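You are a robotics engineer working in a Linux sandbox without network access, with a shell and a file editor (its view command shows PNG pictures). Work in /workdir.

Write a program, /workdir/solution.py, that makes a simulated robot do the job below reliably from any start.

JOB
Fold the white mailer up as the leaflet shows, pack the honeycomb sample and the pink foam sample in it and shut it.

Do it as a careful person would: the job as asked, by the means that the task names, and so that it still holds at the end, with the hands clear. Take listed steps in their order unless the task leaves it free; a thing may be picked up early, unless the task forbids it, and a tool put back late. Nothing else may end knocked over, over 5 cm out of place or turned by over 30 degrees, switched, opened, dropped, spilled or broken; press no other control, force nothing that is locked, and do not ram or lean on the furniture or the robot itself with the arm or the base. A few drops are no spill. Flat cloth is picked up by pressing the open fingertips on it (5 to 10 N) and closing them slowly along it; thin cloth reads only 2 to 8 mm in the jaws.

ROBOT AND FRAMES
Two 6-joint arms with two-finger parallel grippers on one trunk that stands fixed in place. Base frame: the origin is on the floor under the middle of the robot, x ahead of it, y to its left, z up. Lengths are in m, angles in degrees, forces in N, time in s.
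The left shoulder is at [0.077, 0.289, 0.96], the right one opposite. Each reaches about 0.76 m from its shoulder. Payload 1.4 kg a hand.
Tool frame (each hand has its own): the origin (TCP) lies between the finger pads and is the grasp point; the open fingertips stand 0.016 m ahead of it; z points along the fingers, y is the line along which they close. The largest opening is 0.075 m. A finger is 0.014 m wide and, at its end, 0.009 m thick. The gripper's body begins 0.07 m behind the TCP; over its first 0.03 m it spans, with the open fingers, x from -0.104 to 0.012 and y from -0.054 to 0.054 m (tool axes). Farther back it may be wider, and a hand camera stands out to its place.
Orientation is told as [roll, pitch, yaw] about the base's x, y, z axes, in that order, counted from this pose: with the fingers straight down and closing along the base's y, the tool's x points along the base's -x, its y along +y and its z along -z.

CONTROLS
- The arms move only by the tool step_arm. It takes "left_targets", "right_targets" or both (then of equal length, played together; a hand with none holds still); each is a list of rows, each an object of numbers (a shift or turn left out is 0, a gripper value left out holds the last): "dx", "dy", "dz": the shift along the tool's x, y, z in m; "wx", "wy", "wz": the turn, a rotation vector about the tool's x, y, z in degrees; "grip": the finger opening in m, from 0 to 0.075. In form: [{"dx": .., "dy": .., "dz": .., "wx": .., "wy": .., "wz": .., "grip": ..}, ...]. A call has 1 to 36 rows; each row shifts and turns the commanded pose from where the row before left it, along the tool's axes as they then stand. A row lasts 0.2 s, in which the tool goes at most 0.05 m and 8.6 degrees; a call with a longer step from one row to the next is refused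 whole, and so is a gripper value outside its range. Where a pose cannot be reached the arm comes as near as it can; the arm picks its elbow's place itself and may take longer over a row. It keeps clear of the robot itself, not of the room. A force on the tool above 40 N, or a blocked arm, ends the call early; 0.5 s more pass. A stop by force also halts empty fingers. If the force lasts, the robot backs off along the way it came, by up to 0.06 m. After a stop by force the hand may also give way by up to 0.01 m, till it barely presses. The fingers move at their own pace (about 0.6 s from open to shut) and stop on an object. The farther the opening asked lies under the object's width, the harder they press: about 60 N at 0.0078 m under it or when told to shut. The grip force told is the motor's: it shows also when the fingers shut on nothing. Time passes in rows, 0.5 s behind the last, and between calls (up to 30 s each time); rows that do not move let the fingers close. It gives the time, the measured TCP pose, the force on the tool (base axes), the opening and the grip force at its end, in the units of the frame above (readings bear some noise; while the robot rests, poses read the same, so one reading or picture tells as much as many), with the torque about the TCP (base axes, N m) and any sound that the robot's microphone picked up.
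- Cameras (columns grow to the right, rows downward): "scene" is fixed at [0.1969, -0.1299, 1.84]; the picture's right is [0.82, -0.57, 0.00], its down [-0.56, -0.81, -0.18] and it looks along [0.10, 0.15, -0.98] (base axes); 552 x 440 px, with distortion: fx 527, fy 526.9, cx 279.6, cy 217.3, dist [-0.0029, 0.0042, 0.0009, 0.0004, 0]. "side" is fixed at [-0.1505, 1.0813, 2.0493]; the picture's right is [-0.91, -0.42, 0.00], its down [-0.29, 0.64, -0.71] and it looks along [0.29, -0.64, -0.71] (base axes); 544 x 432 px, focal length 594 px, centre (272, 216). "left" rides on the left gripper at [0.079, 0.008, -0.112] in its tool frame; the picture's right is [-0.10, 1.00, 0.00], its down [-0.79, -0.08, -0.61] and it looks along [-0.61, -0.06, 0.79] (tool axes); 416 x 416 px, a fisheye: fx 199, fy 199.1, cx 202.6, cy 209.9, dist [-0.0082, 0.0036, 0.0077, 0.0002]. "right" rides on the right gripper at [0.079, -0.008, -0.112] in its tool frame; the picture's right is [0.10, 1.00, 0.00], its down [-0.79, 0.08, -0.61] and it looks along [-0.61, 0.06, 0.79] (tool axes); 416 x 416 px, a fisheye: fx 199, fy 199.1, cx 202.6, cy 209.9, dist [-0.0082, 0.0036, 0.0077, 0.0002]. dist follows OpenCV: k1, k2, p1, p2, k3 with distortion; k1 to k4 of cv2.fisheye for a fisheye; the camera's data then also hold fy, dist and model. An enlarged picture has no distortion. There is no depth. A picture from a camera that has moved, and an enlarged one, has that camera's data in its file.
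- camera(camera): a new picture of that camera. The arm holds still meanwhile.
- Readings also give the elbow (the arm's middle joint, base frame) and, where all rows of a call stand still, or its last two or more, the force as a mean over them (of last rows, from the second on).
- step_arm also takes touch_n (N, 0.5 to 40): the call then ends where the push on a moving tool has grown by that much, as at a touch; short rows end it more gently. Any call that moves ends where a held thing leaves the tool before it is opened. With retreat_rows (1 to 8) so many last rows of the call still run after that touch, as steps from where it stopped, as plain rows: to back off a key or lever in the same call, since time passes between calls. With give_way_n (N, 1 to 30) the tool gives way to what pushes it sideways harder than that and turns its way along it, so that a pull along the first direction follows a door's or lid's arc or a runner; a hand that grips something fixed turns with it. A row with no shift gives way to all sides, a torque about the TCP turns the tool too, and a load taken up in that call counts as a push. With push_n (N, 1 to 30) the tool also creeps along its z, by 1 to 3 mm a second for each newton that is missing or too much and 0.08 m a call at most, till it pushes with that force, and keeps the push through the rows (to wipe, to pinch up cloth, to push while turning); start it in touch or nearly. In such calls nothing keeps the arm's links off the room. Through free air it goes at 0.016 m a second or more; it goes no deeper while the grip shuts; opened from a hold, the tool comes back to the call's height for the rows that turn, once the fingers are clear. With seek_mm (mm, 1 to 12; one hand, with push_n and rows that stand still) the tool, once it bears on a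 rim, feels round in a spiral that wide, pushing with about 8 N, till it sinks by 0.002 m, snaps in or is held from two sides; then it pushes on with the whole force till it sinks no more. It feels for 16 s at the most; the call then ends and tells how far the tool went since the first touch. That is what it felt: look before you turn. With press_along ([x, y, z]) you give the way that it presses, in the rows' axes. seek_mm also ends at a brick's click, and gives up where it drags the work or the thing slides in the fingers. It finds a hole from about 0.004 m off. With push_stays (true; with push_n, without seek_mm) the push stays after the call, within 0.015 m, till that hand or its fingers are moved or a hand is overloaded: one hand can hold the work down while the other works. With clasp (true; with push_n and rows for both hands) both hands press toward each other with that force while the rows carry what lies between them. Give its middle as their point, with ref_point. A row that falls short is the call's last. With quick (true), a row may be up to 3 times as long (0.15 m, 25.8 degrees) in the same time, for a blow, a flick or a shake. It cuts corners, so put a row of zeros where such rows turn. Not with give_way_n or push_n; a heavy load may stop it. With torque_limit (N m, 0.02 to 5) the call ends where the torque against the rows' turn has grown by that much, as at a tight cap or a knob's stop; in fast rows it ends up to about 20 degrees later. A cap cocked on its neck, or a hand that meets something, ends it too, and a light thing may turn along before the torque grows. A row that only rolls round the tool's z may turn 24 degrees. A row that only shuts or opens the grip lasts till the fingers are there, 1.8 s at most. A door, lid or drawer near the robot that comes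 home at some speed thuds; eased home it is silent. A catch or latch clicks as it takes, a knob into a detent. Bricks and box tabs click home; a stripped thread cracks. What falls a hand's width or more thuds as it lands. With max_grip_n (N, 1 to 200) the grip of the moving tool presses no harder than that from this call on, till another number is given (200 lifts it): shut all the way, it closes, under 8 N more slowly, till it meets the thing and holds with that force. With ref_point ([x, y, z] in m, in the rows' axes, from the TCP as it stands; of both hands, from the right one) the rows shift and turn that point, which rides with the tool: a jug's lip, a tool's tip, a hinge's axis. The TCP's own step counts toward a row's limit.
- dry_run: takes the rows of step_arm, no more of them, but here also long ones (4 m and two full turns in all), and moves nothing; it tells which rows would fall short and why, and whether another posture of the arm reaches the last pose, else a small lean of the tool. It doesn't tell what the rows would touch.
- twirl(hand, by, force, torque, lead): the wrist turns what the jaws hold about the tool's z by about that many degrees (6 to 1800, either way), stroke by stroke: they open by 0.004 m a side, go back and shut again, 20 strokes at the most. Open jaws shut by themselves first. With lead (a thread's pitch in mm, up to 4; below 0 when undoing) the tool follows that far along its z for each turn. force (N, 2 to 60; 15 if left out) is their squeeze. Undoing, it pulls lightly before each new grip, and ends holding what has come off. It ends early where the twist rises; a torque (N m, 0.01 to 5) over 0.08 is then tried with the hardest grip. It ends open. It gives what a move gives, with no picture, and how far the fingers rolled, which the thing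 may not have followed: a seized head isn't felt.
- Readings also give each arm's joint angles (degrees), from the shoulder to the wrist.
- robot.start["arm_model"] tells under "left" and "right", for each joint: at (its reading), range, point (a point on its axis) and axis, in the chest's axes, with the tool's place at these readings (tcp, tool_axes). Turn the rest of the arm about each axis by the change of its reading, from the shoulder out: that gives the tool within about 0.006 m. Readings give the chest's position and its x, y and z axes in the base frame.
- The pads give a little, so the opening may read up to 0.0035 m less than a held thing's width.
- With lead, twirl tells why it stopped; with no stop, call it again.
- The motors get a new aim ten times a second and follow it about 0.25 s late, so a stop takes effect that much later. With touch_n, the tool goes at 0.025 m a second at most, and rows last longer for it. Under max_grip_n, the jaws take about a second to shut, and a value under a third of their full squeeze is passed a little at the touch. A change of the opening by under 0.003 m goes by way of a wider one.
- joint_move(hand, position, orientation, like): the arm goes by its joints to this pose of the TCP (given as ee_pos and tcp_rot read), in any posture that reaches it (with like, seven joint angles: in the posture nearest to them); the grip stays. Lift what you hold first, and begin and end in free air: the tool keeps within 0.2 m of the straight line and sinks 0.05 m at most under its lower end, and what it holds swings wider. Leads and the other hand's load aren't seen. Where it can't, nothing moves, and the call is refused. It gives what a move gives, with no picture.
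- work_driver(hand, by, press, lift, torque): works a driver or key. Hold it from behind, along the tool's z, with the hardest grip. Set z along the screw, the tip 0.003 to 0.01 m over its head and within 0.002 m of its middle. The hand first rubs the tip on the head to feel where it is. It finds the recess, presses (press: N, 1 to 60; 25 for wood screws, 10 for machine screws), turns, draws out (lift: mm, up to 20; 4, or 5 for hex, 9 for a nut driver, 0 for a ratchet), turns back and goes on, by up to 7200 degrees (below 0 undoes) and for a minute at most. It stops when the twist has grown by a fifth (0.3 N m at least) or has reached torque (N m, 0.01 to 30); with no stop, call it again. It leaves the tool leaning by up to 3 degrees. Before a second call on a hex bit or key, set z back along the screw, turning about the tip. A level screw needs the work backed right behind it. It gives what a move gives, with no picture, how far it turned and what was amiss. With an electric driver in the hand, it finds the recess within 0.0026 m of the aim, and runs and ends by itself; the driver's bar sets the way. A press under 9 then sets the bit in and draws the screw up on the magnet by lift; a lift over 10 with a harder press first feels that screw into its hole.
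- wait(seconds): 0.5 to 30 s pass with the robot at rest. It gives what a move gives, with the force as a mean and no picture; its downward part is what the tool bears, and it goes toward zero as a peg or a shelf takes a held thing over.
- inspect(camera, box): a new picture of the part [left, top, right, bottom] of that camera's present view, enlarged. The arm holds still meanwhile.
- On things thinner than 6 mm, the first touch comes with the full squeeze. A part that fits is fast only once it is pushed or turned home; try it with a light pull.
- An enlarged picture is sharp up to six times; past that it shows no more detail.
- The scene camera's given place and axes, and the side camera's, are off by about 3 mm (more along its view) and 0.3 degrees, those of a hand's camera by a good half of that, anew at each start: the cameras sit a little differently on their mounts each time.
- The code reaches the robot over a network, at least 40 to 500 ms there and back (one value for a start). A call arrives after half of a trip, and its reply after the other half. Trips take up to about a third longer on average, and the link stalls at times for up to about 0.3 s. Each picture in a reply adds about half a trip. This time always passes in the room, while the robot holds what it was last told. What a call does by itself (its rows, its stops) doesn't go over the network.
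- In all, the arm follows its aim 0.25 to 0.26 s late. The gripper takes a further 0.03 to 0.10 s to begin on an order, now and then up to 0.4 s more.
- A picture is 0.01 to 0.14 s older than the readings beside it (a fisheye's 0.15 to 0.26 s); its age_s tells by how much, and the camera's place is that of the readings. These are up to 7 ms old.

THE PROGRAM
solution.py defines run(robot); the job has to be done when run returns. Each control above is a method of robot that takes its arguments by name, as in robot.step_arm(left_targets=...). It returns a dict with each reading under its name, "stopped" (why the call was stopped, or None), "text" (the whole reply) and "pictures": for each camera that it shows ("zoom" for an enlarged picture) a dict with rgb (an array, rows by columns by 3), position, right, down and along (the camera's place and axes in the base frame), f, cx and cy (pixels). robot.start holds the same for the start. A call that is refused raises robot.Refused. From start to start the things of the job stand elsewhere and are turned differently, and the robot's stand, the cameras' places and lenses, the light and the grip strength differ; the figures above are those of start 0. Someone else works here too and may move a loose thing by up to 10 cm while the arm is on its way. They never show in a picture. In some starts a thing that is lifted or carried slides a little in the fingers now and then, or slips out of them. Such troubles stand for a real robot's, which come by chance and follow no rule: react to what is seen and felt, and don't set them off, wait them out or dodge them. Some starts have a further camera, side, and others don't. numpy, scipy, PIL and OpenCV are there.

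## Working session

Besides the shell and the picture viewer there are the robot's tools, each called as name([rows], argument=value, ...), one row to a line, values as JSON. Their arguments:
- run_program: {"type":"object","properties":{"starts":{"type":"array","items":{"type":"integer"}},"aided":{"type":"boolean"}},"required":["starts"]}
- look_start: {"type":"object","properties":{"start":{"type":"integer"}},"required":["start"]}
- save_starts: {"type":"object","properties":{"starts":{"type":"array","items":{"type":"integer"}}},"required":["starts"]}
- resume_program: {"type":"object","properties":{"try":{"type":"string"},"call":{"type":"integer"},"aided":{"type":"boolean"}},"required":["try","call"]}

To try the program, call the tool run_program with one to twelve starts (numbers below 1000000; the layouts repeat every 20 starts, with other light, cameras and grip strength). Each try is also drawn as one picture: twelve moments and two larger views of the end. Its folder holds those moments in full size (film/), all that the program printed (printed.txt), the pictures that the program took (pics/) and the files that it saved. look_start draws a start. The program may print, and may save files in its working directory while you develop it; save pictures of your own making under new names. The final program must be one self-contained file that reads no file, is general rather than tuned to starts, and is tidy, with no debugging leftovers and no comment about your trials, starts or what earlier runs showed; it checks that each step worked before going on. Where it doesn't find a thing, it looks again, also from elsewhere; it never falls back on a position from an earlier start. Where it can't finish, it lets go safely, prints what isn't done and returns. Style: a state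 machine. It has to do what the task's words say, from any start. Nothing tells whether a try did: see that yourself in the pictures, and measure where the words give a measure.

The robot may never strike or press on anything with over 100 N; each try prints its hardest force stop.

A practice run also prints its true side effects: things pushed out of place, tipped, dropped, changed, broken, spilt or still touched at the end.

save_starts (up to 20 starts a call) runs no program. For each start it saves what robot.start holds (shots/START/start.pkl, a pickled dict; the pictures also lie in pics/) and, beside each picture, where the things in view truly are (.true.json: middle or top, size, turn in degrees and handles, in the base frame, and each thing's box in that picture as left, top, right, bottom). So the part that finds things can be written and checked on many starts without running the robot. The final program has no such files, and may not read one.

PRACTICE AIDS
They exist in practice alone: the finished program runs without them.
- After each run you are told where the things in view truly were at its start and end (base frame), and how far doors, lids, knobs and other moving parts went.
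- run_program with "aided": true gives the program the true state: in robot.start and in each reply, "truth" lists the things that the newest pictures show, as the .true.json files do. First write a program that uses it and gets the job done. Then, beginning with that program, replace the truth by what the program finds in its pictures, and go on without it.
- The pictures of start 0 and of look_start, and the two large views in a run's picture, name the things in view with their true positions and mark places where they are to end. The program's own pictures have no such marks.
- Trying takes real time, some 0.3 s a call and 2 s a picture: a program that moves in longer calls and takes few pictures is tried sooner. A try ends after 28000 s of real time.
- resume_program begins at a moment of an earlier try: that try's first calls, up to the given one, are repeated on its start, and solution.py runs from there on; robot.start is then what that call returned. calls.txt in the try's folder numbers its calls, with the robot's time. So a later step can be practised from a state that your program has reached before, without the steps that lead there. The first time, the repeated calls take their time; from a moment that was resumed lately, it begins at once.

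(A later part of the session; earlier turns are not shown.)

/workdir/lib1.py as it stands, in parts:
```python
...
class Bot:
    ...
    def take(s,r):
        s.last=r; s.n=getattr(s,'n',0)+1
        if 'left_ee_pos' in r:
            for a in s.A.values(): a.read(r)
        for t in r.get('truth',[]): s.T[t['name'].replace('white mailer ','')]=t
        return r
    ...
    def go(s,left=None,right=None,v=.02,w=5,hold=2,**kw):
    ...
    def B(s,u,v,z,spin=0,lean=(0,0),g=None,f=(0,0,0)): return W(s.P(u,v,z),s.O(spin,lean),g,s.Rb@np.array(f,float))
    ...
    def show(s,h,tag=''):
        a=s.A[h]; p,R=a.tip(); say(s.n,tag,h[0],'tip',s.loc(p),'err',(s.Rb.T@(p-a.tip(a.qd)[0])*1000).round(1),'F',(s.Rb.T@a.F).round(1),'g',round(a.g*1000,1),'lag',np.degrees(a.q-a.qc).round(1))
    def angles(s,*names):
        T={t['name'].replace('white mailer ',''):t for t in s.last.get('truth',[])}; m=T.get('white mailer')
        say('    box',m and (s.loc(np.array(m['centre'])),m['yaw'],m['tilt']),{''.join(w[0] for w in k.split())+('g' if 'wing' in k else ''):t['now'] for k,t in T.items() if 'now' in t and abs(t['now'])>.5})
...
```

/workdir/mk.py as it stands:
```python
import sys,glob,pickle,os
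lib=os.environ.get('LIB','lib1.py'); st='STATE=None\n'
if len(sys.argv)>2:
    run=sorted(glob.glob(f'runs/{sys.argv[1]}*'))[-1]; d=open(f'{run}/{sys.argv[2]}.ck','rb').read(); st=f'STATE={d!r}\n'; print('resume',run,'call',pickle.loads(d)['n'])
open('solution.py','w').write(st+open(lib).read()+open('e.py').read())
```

resume_program(try="runs/008_start19", call=78, aided=true)

```text
start 19: the program ran to its end; ended at 272 s after 21 calls; force stops 0; side effects: mailer is still touched; picture: runs/009_start19/film.png
truly, at the start (base frame, m): white mailer middle [0.319, 0.122, 0.741], turned -91.0 degrees; honeycomb sample middle [0.42, -0.144, 0.749], turned 72.0 degrees; white mailer inside top [0.323, 0.122, 0.743], turned -91.0 degrees; pink foam sample middle [0.605, -0.082, 0.748], turned 38.0 degrees; white mailer front wall middle [0.238, 0.123, 0.741], turned to -0.0 degrees (shut 90.0, open 0.0); white mailer back wall middle [0.4, 0.121, 0.741], turned to -0.0 degrees (shut 90.0, open 0.0); white mailer left outer wall middle [0.32, 0.25, 0.741], turned to -0.0 degrees (shut 90.0, open 0.0); white mailer left front ear middle [0.241, 0.24, 0.741], turned to -0.0 degrees (shut 90.0, open 0.0); white mailer right outer wall middle [0.318, -0.006, 0.741], turned to -0.0 degrees (shut 90.0, open 0.0); white mailer left back ear middle [0.4, 0.238, 0.741], turned to 0.0 degrees (shut 90.0, open 0.0); white mailer right front ear middle [0.238, 0.005, 0.741], turned to -0.0 degrees (shut 90.0, open 0.0); white mailer left wall top middle [0.321, 0.283, 0.741], turned to -0.0 degrees (shut 90.0, open 0.0); white mailer right back ear middle [0.397, 0.004, 0.741], turned to 0.0 degrees (shut 90.0, open 0.0); white mailer right wall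 top middle [0.317, -0.039, 0.741], turned to -0.0 degrees (shut 90.0, open 0.0); white mailer lid middle [0.48, 0.12, 0.741], turned to -0.0 degrees (shut 90.0, open 0.0); white mailer left inner wall middle [0.321, 0.315, 0.741], turned to -0.0 degrees (shut 90.0, open 0.0)
truly, at the end (base frame, m): white mailer middle [0.321, 0.116, 0.741], turned -92.0 degrees; honeycomb sample middle [0.42, -0.144, 0.749], turned 72.0 degrees; white mailer inside top [0.325, 0.116, 0.743], turned -92.0 degrees; pink foam sample middle [0.605, -0.082, 0.748], turned 38.0 degrees; white mailer left outer wall middle [0.324, 0.217, 0.771], turned to 84.9 degrees (shut 90.0, open 0.0); white mailer left wall top middle [0.324, 0.218, 0.804], turned to 18.5 degrees (shut 90.0, open 0.0); white mailer right outer wall middle [0.318, -0.012, 0.742], turned to 0.2 degrees (shut 90.0, open 0.0); white mailer left inner wall middle [0.324, 0.21, 0.835], turned to 1.2 degrees (shut 90.0, open 0.0); white mailer right wall top middle [0.317, -0.045, 0.742], turned to -0.0 degrees (shut 90.0, open 0.0); white mailer right front ear middle [0.239, 0.001, 0.742], turned to 0.2 degrees (shut 90.0, open 0.0); white mailer left front ear middle [0.245, 0.235, 0.742], turned to 0.2 degrees (shut 90.0, open 0.0); white mailer left back ear middle [0.404, 0.231, 0.742], turned to 0.1 degrees (shut 90.0, open 0.0); white mailer right back ear middle [0.398, -0.004, 0.742], turned to 0.2 degrees (shut 90.0, open 0.0); white mailer front wall middle [0.241, 0.118, 0.741], turned to -0.0 degrees (shut 90.0, open 0.0); white mailer right inner wall middle [0.316, -0.077, 0.742], turned to -0.0 degrees (shut 90.0, open 0.0); white mailer back wall middle [0.402, 0.114, 0.741], turned to 0.0 degrees (shut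 90.0, open 0.0)
truly, parts that move: white mailer front wall turns from 90 (shut) to 0 (open) degrees: -0 at the start, -0.1 to -0 on the way, -0 at the end; white mailer back wall turns from 90 (shut) to 0 (open) degrees: -0 at the start, -0 to -0 on the way, 0 at the end; white mailer left outer wall turns from 90 (shut) to 0 (open) degrees: -0 at the start, -0 to 142.5 on the way, 84.9 at the end; white mailer left front ear turns from 90 (shut) to 0 (open) degrees: -0 at the start, -0 to 0.2 on the way, 0.2 at the end; white mailer right outer wall turns from 90 (shut) to 0 (open) degrees: -0 at the start, -0 to 0.2 on the way, 0.2 at the end; white mailer left back ear turns from 90 (shut) to 0 (open) degrees: 0 at the start, 0 to 0.1 on the way, 0.1 at the end; white mailer right front ear turns from 90 (shut) to 0 (open) degrees: -0 at the start, -0 to 0.2 on the way, 0.2 at the end; white mailer left wall top turns from 90 (shut) to 0 (open) degrees: -0 at the start, -0.7 to 18.8 on the way, 18.5 at the end
```

```bash
cd /workdir; cat runs/009*/log.txt | tr -s ' '
```

```text
79 push 130 l tip [-77.8 -4.2 35.3] err [-2.6 -4.2 -5.3] F [-3.8 1.7 -2.5] g 0.1 lag [-0.4 1.2 0.1 0. 2.1 -0.3]
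 box (array([-1.9, 9.9, 1. ]), -92.0, 0) {'low': 123.0, 'lwt': 18.6, 'liw': 1.3}
 box (array([-1.9, 9.9, 1. ]), -92.0, 0) {'lwt': 18.6, 'low': 72.6, 'liw': 1.2}
83 push 130 l tip [-78.2 -3.3 37.6] err [-3. -3.3 -3.1] F [-2.4 0.7 -0.4] g 0.1 lag [-0.5 1. -0.4 0.8 2.1 -0.3]
 box (array([-1.9, 9.9, 1. ]), -92.0, 0) {'low': 121.2, 'lwt': 18.6, 'liw': 1.2}
 box (array([-1.9, 9.9, 1. ]), -92.0, 0) {'lwt': 18.6, 'low': 72.6, 'liw': 1.2}
85 push 130 l tip [-77. -4.2 35.6] err [-1.8 -4.2 -5. ] F [-3.4 2.3 -1.9] g 0.1 lag [-0.2 1. 0.1 -0.1 2.2 0.1]
 box (array([-1.9, 9.9, 1. ]), -92.0, 0) {'low': 123.5, 'lwt': 18.6, 'liw': 1.2}
 box (array([-1.9, 9.9, 1. ]), -92.0, 0) {'lwt': 18.6, 'low': 72.6, 'liw': 1.2}
87 push 150 l tip [-67.7 -4. 27.9] err [-4.6 -4. -2.6] F [-6.4 -1.5 4.6] g 0.1 lag [-0.8 -1.3 -0.1 1. 2.1 -0.6]
 box (array([-1.9, 9.9, 1. ]), -92.0, 0) {'low': 139.5, 'lwt': 18.6, 'liw': 1.2}
 box (array([-1.9, 9.9, 1. ]), -92.0, 0) {'lwt': 18.6, 'low': 77.3, 'liw': 1.2}
89 push 170 l tip [-64.4 -2.8 27.1] err [-9.3 -2.8 10.4] F [-13.9 -1.5 13.6] g 0.1 lag [-2.2 -2.8 -0.9 5. 1.4 -0.7]
 box (array([-1.9, 9.9, 1. ]), -92.0, 0) {'low': 141.6, 'lwt': 18.6, 'liw': 1.2}
 box (array([-1.9, 9.9, 1. ]), -92.0, 0) {'low': 80.9, 'lwt': 18.6, 'liw': 1.2}
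92 push 190 l tip [-61.1 -3.4 25.4] err [-9.1 -3.4 19.4] F [-19. -3.5 25.7] g 0.1 lag [-2.9 -4.7 -0.9 8.1 -3.9 0.8]
 box (array([ 0.1, 10. , 1. ]), -92.0, 0) {'low': 142.5, 'lwt': 18.5, 'liw': 1.2}
 box (array([ 0.1, 10. , 1. ]), -92.0, 0) {'low': 83.6, 'lwt': 18.5, 'liw': 1.2}
95 push 190 l tip [-60.8 -3.7 25.5] err [-8.8 -3.7 19.5] F [-18.5 -2.2 25.2] g 0.1 lag [-2.8 -4.7 -1.1 8.4 -3.9 0.6]
 box (array([ 1.1, 10. , 1. ]), -92.0, 0) {'low': 142.4, 'lwt': 18.5, 'liw': 1.2}
 box (array([ 2.1, 10. , 1. ]), -92.0, 0) {'low': 84.9, 'lwt': 18.5, 'liw': 1.2}
CKPT a 99
```

```bash
cd /workdir
cat > e.py <<'E'
def run(robot):
    b=Bot(robot); B=b.B
    L=lambda u,z,a=0,v=0,f=0:B(u,v,z,0,(a,0),0,(0,0,-f))
    b.go(right=[B(72,0,30,40,(-25,10)),B(-20,0,30,40,(-35,10)),B(-20,0,9,40,(-35,10)),B(-20,0,6,40,(-35,10),f=(0,0,-10))],v=.01,left=[L(-170,40,50)]); b.angles()
    b.go(left=[L(-200,100,20),L(-150,160,0),L(-60,150,0)]); b.angles()
    def at(th,r=112,d=8):
        t=np.radians(th); return L(-98-r*np.cos(t)+d*np.sin(t),1+r*np.sin(t)+d*np.cos(t)-8,0,0)
    b.go(left=[at(110)])
    for low in(65,45,25,5):
        b.go(left=[at(t) for t in range(105,low-1,-10)],v=.02); b.show('left','push %d'%low); b.angles(); b.take(robot.wait(seconds=5))
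        b.go(left=[at(t) for t in range(low,106,10)],v=.02); b.angles()
    b.go(left=[at(t) for t in range(105,4,-10)]+[L(-150,3,0,0,5)],v=.02); b.angles(); b.take(robot.wait(seconds=10)); b.go(left=[L(-205,10)]+[at(t) for t in range(15,106,10)],v=.02); b.angles()
E
python3 mk.py 009 a
```

```text
resume runs/009_start19 call 99
```

resume_program(try="runs/009_start19", call=99, aided=true)

```text
start 19: the program crashed; ended at 283 s after 3 calls; force stops 0; side effects: mailer is still touched; picture: runs/010_start19/film.png
truly, at the start (base frame, m): white mailer middle [0.319, 0.122, 0.741], turned -91.0 degrees; honeycomb sample middle [0.42, -0.144, 0.749], turned 72.0 degrees; white mailer inside top [0.323, 0.122, 0.743], turned -91.0 degrees; pink foam sample middle [0.605, -0.082, 0.748], turned 38.0 degrees; white mailer front wall middle [0.238, 0.123, 0.741], turned to -0.0 degrees (shut 90.0, open 0.0); white mailer back wall middle [0.4, 0.121, 0.741], turned to -0.0 degrees (shut 90.0, open 0.0); white mailer left outer wall middle [0.32, 0.25, 0.741], turned to -0.0 degrees (shut 90.0, open 0.0); white mailer left front ear middle [0.241, 0.24, 0.741], turned to -0.0 degrees (shut 90.0, open 0.0); white mailer right outer wall middle [0.318, -0.006, 0.741], turned to -0.0 degrees (shut 90.0, open 0.0); white mailer left back ear middle [0.4, 0.238, 0.741], turned to 0.0 degrees (shut 90.0, open 0.0); white mailer right front ear middle [0.238, 0.005, 0.741], turned to -0.0 degrees (shut 90.0, open 0.0); white mailer left wall top middle [0.321, 0.283, 0.741], turned to -0.0 degrees (shut 90.0, open 0.0); white mailer right back ear middle [0.397, 0.004, 0.741], turned to 0.0 degrees (shut 90.0, open 0.0); white mailer right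 wall top middle [0.317, -0.039, 0.741], turned to -0.0 degrees (shut 90.0, open 0.0); white mailer lid middle [0.48, 0.12, 0.741], turned to -0.0 degrees (shut 90.0, open 0.0); white mailer left inner wall middle [0.321, 0.315, 0.741], turned to -0.0 degrees (shut 90.0, open 0.0)
truly, at the end (base frame, m): white mailer middle [0.321, 0.115, 0.741], turned -92.0 degrees; honeycomb sample middle [0.42, -0.144, 0.749], turned 72.0 degrees; white mailer inside top [0.325, 0.115, 0.743], turned -92.0 degrees; pink foam sample middle [0.605, -0.082, 0.748], turned 38.0 degrees; white mailer left inner wall middle [0.324, 0.21, 0.835], turned to 1.2 degrees (shut 90.0, open 0.0); white mailer front wall middle [0.241, 0.118, 0.741], turned to 0.0 degrees (shut 90.0, open 0.0); white mailer left outer wall middle [0.324, 0.216, 0.771], turned to 84.9 degrees (shut 90.0, open 0.0); white mailer back wall middle [0.402, 0.113, 0.741], turned to 0.0 degrees (shut 90.0, open 0.0); white mailer left wall top middle [0.324, 0.218, 0.804], turned to 18.5 degrees (shut 90.0, open 0.0); white mailer left front ear middle [0.245, 0.235, 0.742], turned to 0.2 degrees (shut 90.0, open 0.0); white mailer left back ear middle [0.404, 0.231, 0.742], turned to 0.1 degrees (shut 90.0, open 0.0); white mailer right outer wall middle [0.318, -0.013, 0.742], turned to 0.2 degrees (shut 90.0, open 0.0); white mailer right front ear middle [0.238, 0.0, 0.742], turned to 0.2 degrees (shut 90.0, open 0.0); white mailer right back ear middle [0.398, -0.004, 0.742], turned to 0.2 degrees (shut 90.0, open 0.0); white mailer lid middle [0.482, 0.111, 0.742], turned to 0.1 degrees (shut 90.0, open 0.0); white mailer right wall top middle [0.317, -0.045, 0.742], turned to -0.0 degrees (shut 90.0, open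 0.0)
truly, parts that move: white mailer front wall turns from 90 (shut) to 0 (open) degrees: -0 at the start, -0.1 to -0 on the way, 0 at the end; white mailer back wall turns from 90 (shut) to 0 (open) degrees: -0 at the start, -0 to -0 on the way, 0 at the end; white mailer left outer wall turns from 90 (shut) to 0 (open) degrees: -0 at the start, -0 to 142.4 on the way, 84.9 at the end; white mailer left front ear turns from 90 (shut) to 0 (open) degrees: -0 at the start, -0 to 0.2 on the way, 0.2 at the end; white mailer right outer wall turns from 90 (shut) to 0 (open) degrees: -0 at the start, -0 to 0.2 on the way, 0.2 at the end; white mailer left back ear turns from 90 (shut) to 0 (open) degrees: 0 at the start, 0 to 0.1 on the way, 0.1 at the end; white mailer right front ear turns from 90 (shut) to 0 (open) degrees: -0 at the start, -0 to 0.2 on the way, 0.2 at the end; white mailer left wall top turns from 90 (shut) to 0 (open) degrees: -0 at the start, -0 to 18.6 on the way, 18.5 at the end
Traceback (most recent call last):
  File "solution.py", line 247, in run
    b.go(left=[at(110)])
    ~~~~^^^^^^^^^^^^^^^^
  File "solution.py", line 177, in go
    s.send(poses,hold,**kw)
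    ~~~~~~^^^^^^^^^^^^^^^^^
  File "solution.py", line 163, in send
    if r['stopped'] or 'out of reach' in r['text']: raise RuntimeError('stopped')
                                                    ^^^^^^^^^^^^^^^^^^^^^^^^^^^^^
RuntimeError: stopped
```

```bash
cd /workdir; cat runs/010*/log.txt | tr -s ' '
```

```text
 box (array([ 3.1, 10.1, 1. ]), -92.0, 0) {'lwt': 18.5, 'low': 84.9, 'liw': 1.2}
 box (array([ 3.1, 10.1, 1. ]), -92.0, 0) {'liw': 1.2, 'low': 84.9, 'lwt': 18.5}
 ! 102 ['left hand out of reach, approached as far as the arm can: row 2 (row 2: the arm would meet the other arm; short by 0.007 m and 0.0 degrees)', 'the right forearm leant on something, up to 14 N'] None
```

```bash
cd /workdir && ls && cat e.py && cat mk.py
```

```text
cal.pkl
e.py
kin0.py
lib0.py
lib1.py
mk.py
pics
rect.py
runs
sheet.py
shots
solution.py
start0
t1.py
t2.py
t3.py
t4.py
t5.py
t6.py
t7.py
t8.py
t9.py
tab.py
v
vis0.py
def run(robot):
    b=Bot(robot); B=b.B
    L=lambda u,z,a=0,v=0,f=0:B(u,v,z,0,(a,0),0,(0,0,-f))
    b.go(right=[B(72,0,30,40,(-25,10)),B(-20,0,30,40,(-35,10)),B(-20,0,9,40,(-35,10)),B(-20,0,6,40,(-35,10),f=(0,0,-10))],v=.01,left=[L(-170,40,50)]); b.angles()
    b.go(left=[L(-200,100,20),L(-150,160,0),L(-60,150,0)]); b.angles()
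    def at(th,r=112,d=8):
        t=np.radians(th); return L(-98-r*np.cos(t)+d*np.sin(t),1+r*np.sin(t)+d*np.cos(t)-8,0,0)
    b.go(left=[at(110)])
    for low in(65,45,25,5):
        b.go(left=[at(t) for t in range(105,low-1,-10)],v=.02); b.show('left','push %d'%low); b.angles(); b.take(robot.wait(seconds=5))
        b.go(left=[at(t) for t in range(low,106,10)],v=.02); b.angles()
    b.go(left=[at(t) for t in range(105,4,-10)]+[L(-150,3,0,0,5)],v=.02); b.angles(); b.take(robot.wait(seconds=10)); b.go(left=[L(-205,10)]+[at(t) for t in range(15,106,10)],v=.02); b.angles()
import sys,glob,pickle,os
lib=os.environ.get('LIB','lib1.py'); st='STATE=None\n'
if len(sys.argv)>2:
    run=sorted(glob.glob(f'runs/{sys.argv[1]}*'))[-1]; d=open(f'{run}/{sys.argv[2]}.ck','rb').read(); st=f'STATE={d!r}\n'; print('resume',run,'call',pickle.loads(d)['n'])
open('solution.py','w').write(st+open(lib).read()+open('e.py').read())
```

```bash
cd /workdir && cat lib1.py
```

```text
import numpy as np, pickle, cv2
from scipy.spatial.transform import Rotation as Rot
from scipy.optimize import least_squares
np.set_printoptions(precision=4,suppress=True,linewidth=200)
R0=np.diag([-1.,1,-1]); HANDS=('left','right')
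def rpy2R(a): return Rot.from_euler('xyz',a,degrees=True).as_matrix()@R0
def R2rpy(R): return Rot.from_matrix(R@R0).as_euler('xyz',degrees=True)
def rv(v): return cv2.Rodrigues(np.radians(np.array(v,float)))[0]
def rexp(v): return cv2.Rodrigues(np.array(v,float))[0]
def rlog(R): return Rot.from_matrix(R).as_rotvec()
def unit(v): v=np.array(v,float); return v/np.linalg.norm(v)
TXT=open('log.txt','w')
def say(*a): print(*a,file=TXT,flush=True)
JI=[0,1,3,4,5,6]
def axrot(a,t):
    K=np.array([[0,-a[2],a[1]],[a[2],0,-a[0]],[-a[1],a[0],0]]); return np.eye(3)+np.sin(t)*K+(1-np.cos(t))*K@K
class Kin:
    def __init__(s,start,h):
        m=start['arm_model'][h]; C=np.array(start['chest axes']).T; o=np.array(start['chest position'])
        s.q0=np.radians(m['at'])[JI]; s.lim=np.radians(m['range'])[JI]
        s.pt=np.array(m['point'])[JI]@C.T+o; a=np.array(m['axis'])[JI]@C.T; s.ax=a/np.linalg.norm(a,axis=1)[:,None]
        s.p0=C@m['tcp']+o; u,_,vt=np.linalg.svd(C@np.array(m['tool_axes']).T); s.R0=u@vt
    def fk(s,q,full=False):
        R=np.eye(3); t=np.zeros(3); pts=np.zeros((6,3)); axs=np.zeros((6,3))
        for j in range(6):
            pts[j]=R@s.pt[j]+t; axs[j]=R@s.ax[j]; R=R@axrot(s.ax[j],q[j]-s.q0[j]); t=pts[j]-R@s.pt[j]
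        p=R@s.p0+t; R=R@s.R0
        if full: return p,R,np.vstack([np.cross(axs,p-pts).T,axs.T]),pts
        return p,R
    def ik(s,p,R,q,n=30):
        q=np.array(q,float)
        for i in range(n):
            pq,Rq,J,_=s.fk(q,True); e=np.r_[p-pq,Rot.from_matrix(R@Rq.T).as_rotvec()*.2]; J[3:]*=.2
            if np.linalg.norm(e)<2e-5: break
            d=J.T@np.linalg.solve(J@J.T+1e-5*np.eye(6),e); q=np.clip(q+d*min(1,.4/np.abs(d).max()),s.lim[:,0],s.lim[:,1])
        return q,np.linalg.norm(e)
HALF=[(0,-99.7),(6,-101.3),(9.5,-105),(11,-110.7),(96.2,-110.7),(96.2,-108.8),(118,-107),(143,-92.7),(143,-59),(139,-54.8),(138,-53.9),(158.7,-53.2),(158.7,-49),(222,-46),(222,-10),(224.7,-8),(224.7,8),(222,10),(222,46),(158.7,49),(158.7,53.2),(138,53.9),(139,55),(143,59),(143,93),(118,107.5),(96,109),(96,115),(104,118),(113,124),(122,133),(130,145),(137.3,156.5),(137.3,187.3),(88,204.5),(88,211.5),(82.8,211.5),(82.8,243),(81.5,251),(76.5,258),(69,263),(61,264.5),(0,264.5)]
OUT=np.array(HALF+[(-u,v) for u,v in HALF[-2:0:-1]])/1000
def samples(poly,step,minlen=0.008):
    P=[];N=[]
    for a,b in zip(poly,np.roll(poly,-1,0)):
        L=np.linalg.norm(b-a)
        if L<minlen: continue
        n=max(1,int(L/step)); t=(b-a)/L
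        for i in range(n): P.append(a+(b-a)*(i+.5)/n); N.append([t[1],-t[0]])
    return np.array(P),np.array(N)
def project(c,P,pos=None,Rc=None):
    if pos is None: pos=np.array(c['position']); Rc=camR(c)
    q=(P-pos)@Rc
    if c.get('model')=='fisheye':
        r=np.hypot(q[...,0],q[...,1])+1e-12; t=np.arctan2(r,q[...,2]); k=c['dist']; t2=t*t
        s=t*(1+t2*(k[0]+t2*(k[1]+t2*(k[2]+t2*k[3]))))/r; x=q[...,0]*s; y=q[...,1]*s
    else:
        z=np.maximum(q[...,2],1e-6); x=q[...,0]/z; y=q[...,1]/z
        if c.get('dist') is not None:
            k=c['dist']; r2=x*x+y*y; s=1+r2*(k[0]+r2*(k[1]+r2*k[4]))
            x,y=x*s+2*k[2]*x*y+k[3]*(r2+2*x*x),y*s+k[2]*(r2+2*y*y)+2*k[3]*x*y
    return np.stack([x*c['f']+c['cx'],y*c.get('fy',c['f'])+c['cy']],-1)
def camR(c):
    u,_,vt=np.linalg.svd(np.array([c['right'],c['down'],c['along']]).T); return u@vt
def classes(rgb):
    im=rgb.astype(np.float32)+1; R,G,B=im[...,0],im[...,1],im[...,2]
    gr=np.log(G/R); lum=np.log(G)
    m=(gr>0.13)&(G>40)&(G>B*0.95)
    g0=np.median(gr[m]); l0=np.median(lum[m])
    w=(lum>l0+0.35)&(np.abs(np.log(B/G))<0.3)&(gr>-0.2); gw=np.median(gr[w]); lw=np.median(lum[w])
    t=np.clip((gr-gw)/(g0-gw),0,1)
    table=np.clip(t*3-1,0,1)*np.clip((lum-l0+1.0)*3,0,1)
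    card=np.clip(2-t*3,0,1)*np.clip((lum-l0)*5,0,1)
    return card,table,R
def samp(im,xy): return cv2.remap(im,xy[...,0].astype(np.float32),xy[...,1].astype(np.float32),cv2.INTER_LINEAR,borderValue=0)
def fit_cam(c,P,N,pos,Rc,ranges=(25,18,12,8,5,3,3,2.5)):
    card,table,R=classes(c['rgb']); pos0=pos.copy()
    for rg in ranges:
        out=((pos-P)*N).sum(1)>0; Q=P.copy(); Q[out,2]-=0.0028
        x=project(c,Q,pos,Rc); T=np.cross([0,0,1.],N); t=project(c,Q+T*1e-3,pos,Rc)-x; n=np.stack([t[:,1],-t[:,0]],1); n/=np.linalg.norm(n,axis=1)[:,None]
        n*=np.sign(((project(c,Q+N*1e-3,pos,Rc)-x)*n).sum(1))[:,None]
        Q[out,2]+=0.0014; x=project(c,Q,pos,Rc)
        s=np.arange(-rg,rg+.01,.5); X=x[:,None]+s[None,:,None]*n[:,None]; nn=n[:,None]
        gr=samp(R,X-nn*.75)-samp(R,X+nn*.75)
        sc=samp(card,X-nn*2.5)*samp(table,X+nn*2.5)*gr
        k=np.clip((sc*np.exp(-.5*(s/rg)**2)).argmax(1),1,len(s)-2); i=np.arange(len(x)); ok=sc[i,k]>8
        a,b,d=gr[i,k-1],gr[i,k],gr[i,k+1]; off=s[k]+.5*np.clip((a-d)/(2*(a-2*b+d)-1e-6),-1,1)
        J=np.zeros((len(x),6))
        for j in range(6):
            e=np.zeros(6); e[j]=1e-4
            J[:,j]=((project(c,Q,pos+e[:3],Rot.from_rotvec(e[3:]).as_matrix()@Rc)-x)*n).sum(1)/1e-4
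        d=np.zeros(6); sg=max(rg/5,.5)
        for it in range(6):
            r=off-J@d; w=ok/(1+(r/sg)**2)**(1 if it<3 else 2)
            H=J.T@(J*w[:,None])/sg**2+np.diag([1/.01**2]*3+[1/.1**2]*3)
            d=np.linalg.solve(H,J.T@(w*off)/sg**2)
        pos=pos+d[:3]; Rc=Rot.from_rotvec(d[3:]).as_matrix()@Rc
    good=ok&(np.abs(r)<1)
    return pos,Rc,int(good.sum()),float(np.sqrt(np.mean(r[good]**2))),np.sqrt(np.diag(np.linalg.inv(H))),(x+n*off[:,None])[good]
def blank_pts(cx,cy,yaw):
    P,N=samples(OUT,0.005); Rb=rv([0,0,yaw])
    return np.c_[P,np.zeros(len(P))]@Rb.T+[cx,cy,0.7428],np.c_[N,np.zeros(len(N))]@Rb.T
PLAY=np.radians([.33,1.05,.7,.7,.75,.5]); KP=np.array([80,80,80,10,10,10.]); TIP=np.array([0,0,.016])
class Arm:
    def __init__(s,start,h):
        s.h=h; s.K=Kin(start,h); s.off=np.zeros(6); s.mount=np.zeros(6); s.side=np.zeros(6); s.push=np.zeros(3); s.trim=np.zeros(6)
        c=start['pictures'][h]; p,R=np.array(start[h+'_ee_pos']),rpy2R(start[h+'_tcp_rot']); s.cp=R.T@(c['position']-p); s.cR=R.T@camR(c)
        s.read(start); s.cmd=(p,R); s.qd=s.q.copy(); s.ext=s.q.copy()
    def read(s,r):
        h=s.h; s.q=s.K.ik(np.array(r[h+'_ee_pos']),rpy2R(r[h+'_tcp_rot']),np.radians(r[h+'_joint angles'])[JI])[0]; s.F=np.array(r[h+'_wrist_force']); s.g=r[h+'_grip_width']
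    def tip(s,q=None):
        p,R=s.K.fk((s.q if q is None else q)+s.off); return p+R@TIP,R
    def cam(s,q=None,off=None,mount=None):
        m=s.mount if mount is None else mount; p,R=s.K.fk((s.q if q is None else q)+(s.off if off is None else off)); return p+R@(s.cp+m[:3]),R@rexp(m[3:])@s.cR
    def solve(s,p,R,q=None):
        q,e=s.K.ik(p-R@TIP,R,(s.qd if q is None else q)+s.off); return q-s.off,e
    def command(s,q,push):
        for j in range(6):
            d=q[j]-s.ext[j]
            if d*s.side[j]>0: s.ext[j]=q[j]
            elif abs(d)>.001: s.side[j]=np.sign(d); s.ext[j]=q[j]
        s.qd=q; s.push=push
        p,R,J,_=s.K.fk(q,True)
        s.qc=np.clip(q+PLAY*s.side+s.trim+J.T@np.r_[push,np.cross(R@TIP,push)]/KP,s.K.lim[:,0]+.01,s.K.lim[:,1]-.01)
        return s.K.fk(s.qc)
def W(p,R,g=None,f=(0,0,0)): return (np.array(p,float),R,g,np.array(f,float))
class Bot:
    def __init__(s,robot):
        s.r=robot; s.last=robot.start
        if STATE:
            s.A={h:Arm.__new__(Arm) for h in HANDS}
            for a in s.A.values(): a.K=Kin.__new__(Kin)
            s.load(); return
        s.A={h:Arm(robot.start,h) for h in HANDS}; s.obs=[]; s.T={}; s.take(robot.start); s.n=0
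        s.fixed={k:{a:(b if a!='rgb' else b[:,:,:0]) for a,b in c.items()} for k,c in robot.start['pictures'].items() if k in('scene','side')}
    def take(s,r):
        s.last=r; s.n=getattr(s,'n',0)+1
        if 'left_ee_pos' in r:
            for a in s.A.values(): a.read(r)
        for t in r.get('truth',[]): s.T[t['name'].replace('white mailer ','')]=t
        return r
    def sync(s,h,p=None,R=None):
        a=s.A[h]
        if p is None: q=a.q
        else: q=a.solve(np.array(p),R,a.q)[0]
        p,R=a.K.fk(q); s.take(s.r.joint_move(hand=h,position=list(map(float,p)),orientation=list(map(float,R2rpy(R)))))
        a.cmd=(p,R); a.qd=q.copy(); a.ext=q.copy(); a.side[:]=0; a.push=np.zeros(3); a.qc=q.copy()
    def send(s,poses,hold=0,**kw):
        rows={h:[] for h in poses}; n=len(next(iter(poses.values())))
        for i in range(n):
            k=1
            for h in poses:
                (p,R),g=poses[h][i]; p0,R0_=s.A[h].cmd; k=max(k,int(np.ceil(max(np.linalg.norm(p-p0)/.048,np.linalg.norm(rlog(R0_.T@R))/.146))))
            for h in poses:
                (p,R),g=poses[h][i]; p0,Ra=s.A[h].cmd; w=rlog(Ra.T@R)/k
                for j in range(k):
                    d=(Ra@rexp(w*j)).T@(p-p0)/k; row=dict(zip(('dx','dy','dz','wx','wy','wz'),map(float,np.r_[d,np.degrees(w)])))
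                    if g is not None: row['grip']=float(g)
                    rows[h].append(row)
                s.A[h].cmd=(p,R)
        for h in rows: rows[h]+=[{}]*hold
        for i in range(0,len(next(iter(rows.values()))),36):
            r=s.take(s.r.step_arm(**{h+'_targets':x[i:i+36] for h,x in rows.items()},**kw))
            t=[l for l in r['text'].split('\n') if not l.startswith(('left_','right_','chest','time','left joints','right joints'))]
            if t or r['stopped']: say('   !',s.n,t,r['stopped'])
            if r['stopped'] or 'out of reach' in r['text']: raise RuntimeError('stopped')
    def go(s,left=None,right=None,v=.02,w=5,hold=2,**kw):
        ways={h:x for h,x in(('left',left),('right',right)) if x}; poses={h:[] for h in ways}
        for i in range(max(map(len,ways.values()))):
            seg={}; n=1
            for h,x in ways.items():
                a=s.A[h]; p0,Ra=a.tip(a.qd); p,R,g,f=x[min(i,len(x)-1)]; dr=rlog(Ra.T@R); seg[h]=(p0,Ra,a.push,p,dr,g,f)
                n=max(n,int(np.ceil(max(np.linalg.norm(p-p0)/v,np.degrees(np.linalg.norm(dr))/w,np.linalg.norm(f-a.push)/3)-.01)))
            for h,(p0,Ra,f0,p,dr,g,f) in seg.items():
                a=s.A[h]
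                for k in range(1,n+1):
                    q,e=a.solve(p0+(p-p0)*k/n,Ra@rexp(dr*k/n))
                    if e>.001 and k==n: say('   ! ik short',h,round(e*1000,1),np.degrees(q).round())
                    poses[h].append((a.command(q,f0+(f-f0)*k/n),g))
        s.send(poses,hold,**kw)
    def settle(s,*hands,n=2,tol=.0015):
        for it in range(n):
            poses={}
            for h in hands:
                a=s.A[h]; e=a.qd-a.q
                if np.linalg.norm(a.tip()[0]-a.tip(a.qd)[0])<tol: continue
                for j in range(6):
                    if abs(e[j])<.002: continue
                    if np.sign(e[j])==a.side[j]: a.trim[j]+=e[j]
                    else: a.side[j]=np.sign(e[j]); a.trim[j]=0
                poses[h]=[(a.command(a.qd,a.push),None)]
            if not poses: break
            s.send(poses,2)
        for h in hands: s.A[h].trim[:]=0
    def pic(s,h):
        c=s.take(s.r.camera(camera=h))['pictures'][h]; a=s.A[h]; R=camR(c)@a.cR.T
        c['q']=a.K.ik(np.array(c['position'])-R@a.cp,R,a.q)[0]; return c
    def zoom(s,cam,P,half):
        c=s.fixed[cam]; x,y=project(c,np.array(P)); a=half/np.linalg.norm(np.array(P)-c['position'])*c['f']; H,W=c['rgb'].shape[:2]
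        return s.take(s.r.inspect(camera=cam,box=[int(max(0,x-a)),int(max(0,y-a*.8)),int(min(W,x+a)),int(min(H,y+a*.8))]))['pictures']['zoom']
    def setbox(s,x,y,yaw): s.box=np.array([x,y,yaw]); s.c=np.array([x,y,.74]); s.Rb=rv([0,0,yaw])
    def truebox(s): m=s.T['white mailer']; s.setbox(m['centre'][0],m['centre'][1],m['yaw'])
    def P(s,u,v,z): return s.c+s.Rb@[u/1000,v/1000,z/1000]
    def O(s,spin=0,lean=(0,0)):
        """lean: (toward +u, toward +v) of the pointing direction, deg; spin about vertical first"""
        return s.Rb@rv([lean[1],-lean[0],0])@rv([0,0,90+spin])@R0
    def B(s,u,v,z,spin=0,lean=(0,0),g=None,f=(0,0,0)): return W(s.P(u,v,z),s.O(spin,lean),g,s.Rb@np.array(f,float))
    def loc(s,p): return (s.Rb.T@(p-s.c)*1000).round(1)
    def look(s,h):
        c=s.pic(h); P,N=blank_pts(*s.box); pos,Rc,n,rms,sd,X=fit_cam(c,P,N,*s.A[h].cam(c['q']))
        if n>100: s.obs.append((h,c['q'],s.Rb.T@(pos-s.c),s.Rb.T@Rc))
        say('look',h,n,round(rms,2),((pos-s.A[h].cam(c['q'])[0])*1000).round(1))
    def calibrate(s):
        pr=np.array(([.03]*6+[.0015]*3+[.003]*3)*2+[.01,.01,1.]); b0=s.box.copy()
        def f(x):
            Rb=rv([0,0,b0[2]+x[26]]); c=np.r_[b0[:2]+x[24:26],.74]; r=[x/pr]
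            for h,q,p,R in s.obs:
                y=x[:12] if h=='left' else x[12:24]; pm,Rm=s.A[h].cam(q,y[:6],y[6:]); r+=[(c+Rb@p-pm)/.0006,rlog(Rb@R@Rm.T)/.003]
            return np.concatenate(r)
        x=least_squares(f,np.zeros(27),loss='soft_l1',f_scale=2).x; s.setbox(*(b0+x[24:]))
        for h,y in zip(HANDS,(x[:12],x[12:24])): s.A[h].off=y[:6]; s.A[h].mount=y[6:]; say('cal',h,np.degrees(y[:6]).round(2),(y[6:9]*1e3).round(1))
        say('box',s.box,x[24:],'rms',f(x)[27:].std().round(2))
    def show(s,h,tag=''):
        a=s.A[h]; p,R=a.tip(); say(s.n,tag,h[0],'tip',s.loc(p),'err',(s.Rb.T@(p-a.tip(a.qd)[0])*1000).round(1),'F',(s.Rb.T@a.F).round(1),'g',round(a.g*1000,1),'lag',np.degrees(a.q-a.qc).round(1))
    def angles(s,*names):
        T={t['name'].replace('white mailer ',''):t for t in s.last.get('truth',[])}; m=T.get('white mailer')
        say('    box',m and (s.loc(np.array(m['centre'])),m['yaw'],m['tilt']),{''.join(w[0] for w in k.split())+('g' if 'wing' in k else ''):t['now'] for k,t in T.items() if 'now' in t and abs(t['now'])>.5})
    def load(s):
        d=pickle.loads(STATE); A=d.pop('A'); s.__dict__.update(d)
        for h in HANDS:
            k=A[h].pop('K'); s.A[h].__dict__.update(A[h]); s.A[h].K.__dict__.update(k)
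    def save(s,name): say('CKPT',name,s.n); pickle.dump({k:v for k,v in s.__dict__.items() if k not in('r','last')}|{'A':{h:a.__dict__|{'K':a.K.__dict__} for h,a in s.A.items()}},open(name+'.ck','wb'))
def startup(b):
    b.truebox()
    for h in HANDS: b.sync(h)
    park={'left':W([.3,.42,.95],R0,0),'right':W([.28,-.27,.95],R0,0)}
    b.go(left=[park['left']],right=[park['right']],v=.04,w=8)
    for h,sg in(('left',-1),('right',1)):
        for u,v,z,sp,lean in[(80,60,130,0,(-15,10)),(150,0,70,40,(-35,0)),(40,100,70,-50,(0,10)),(0,20,60,0,(0,30)),(60,90,60,70,(-20,10))]:
            b.go(**{h:[b.B(sg*u,v,z,sg*sp,(sg*lean[0],lean[1]))]},v=.04,w=8,hold=5); b.look(h)
        b.go(**{h:[park[h]]},v=.04,w=8)
    b.calibrate(); return park
```

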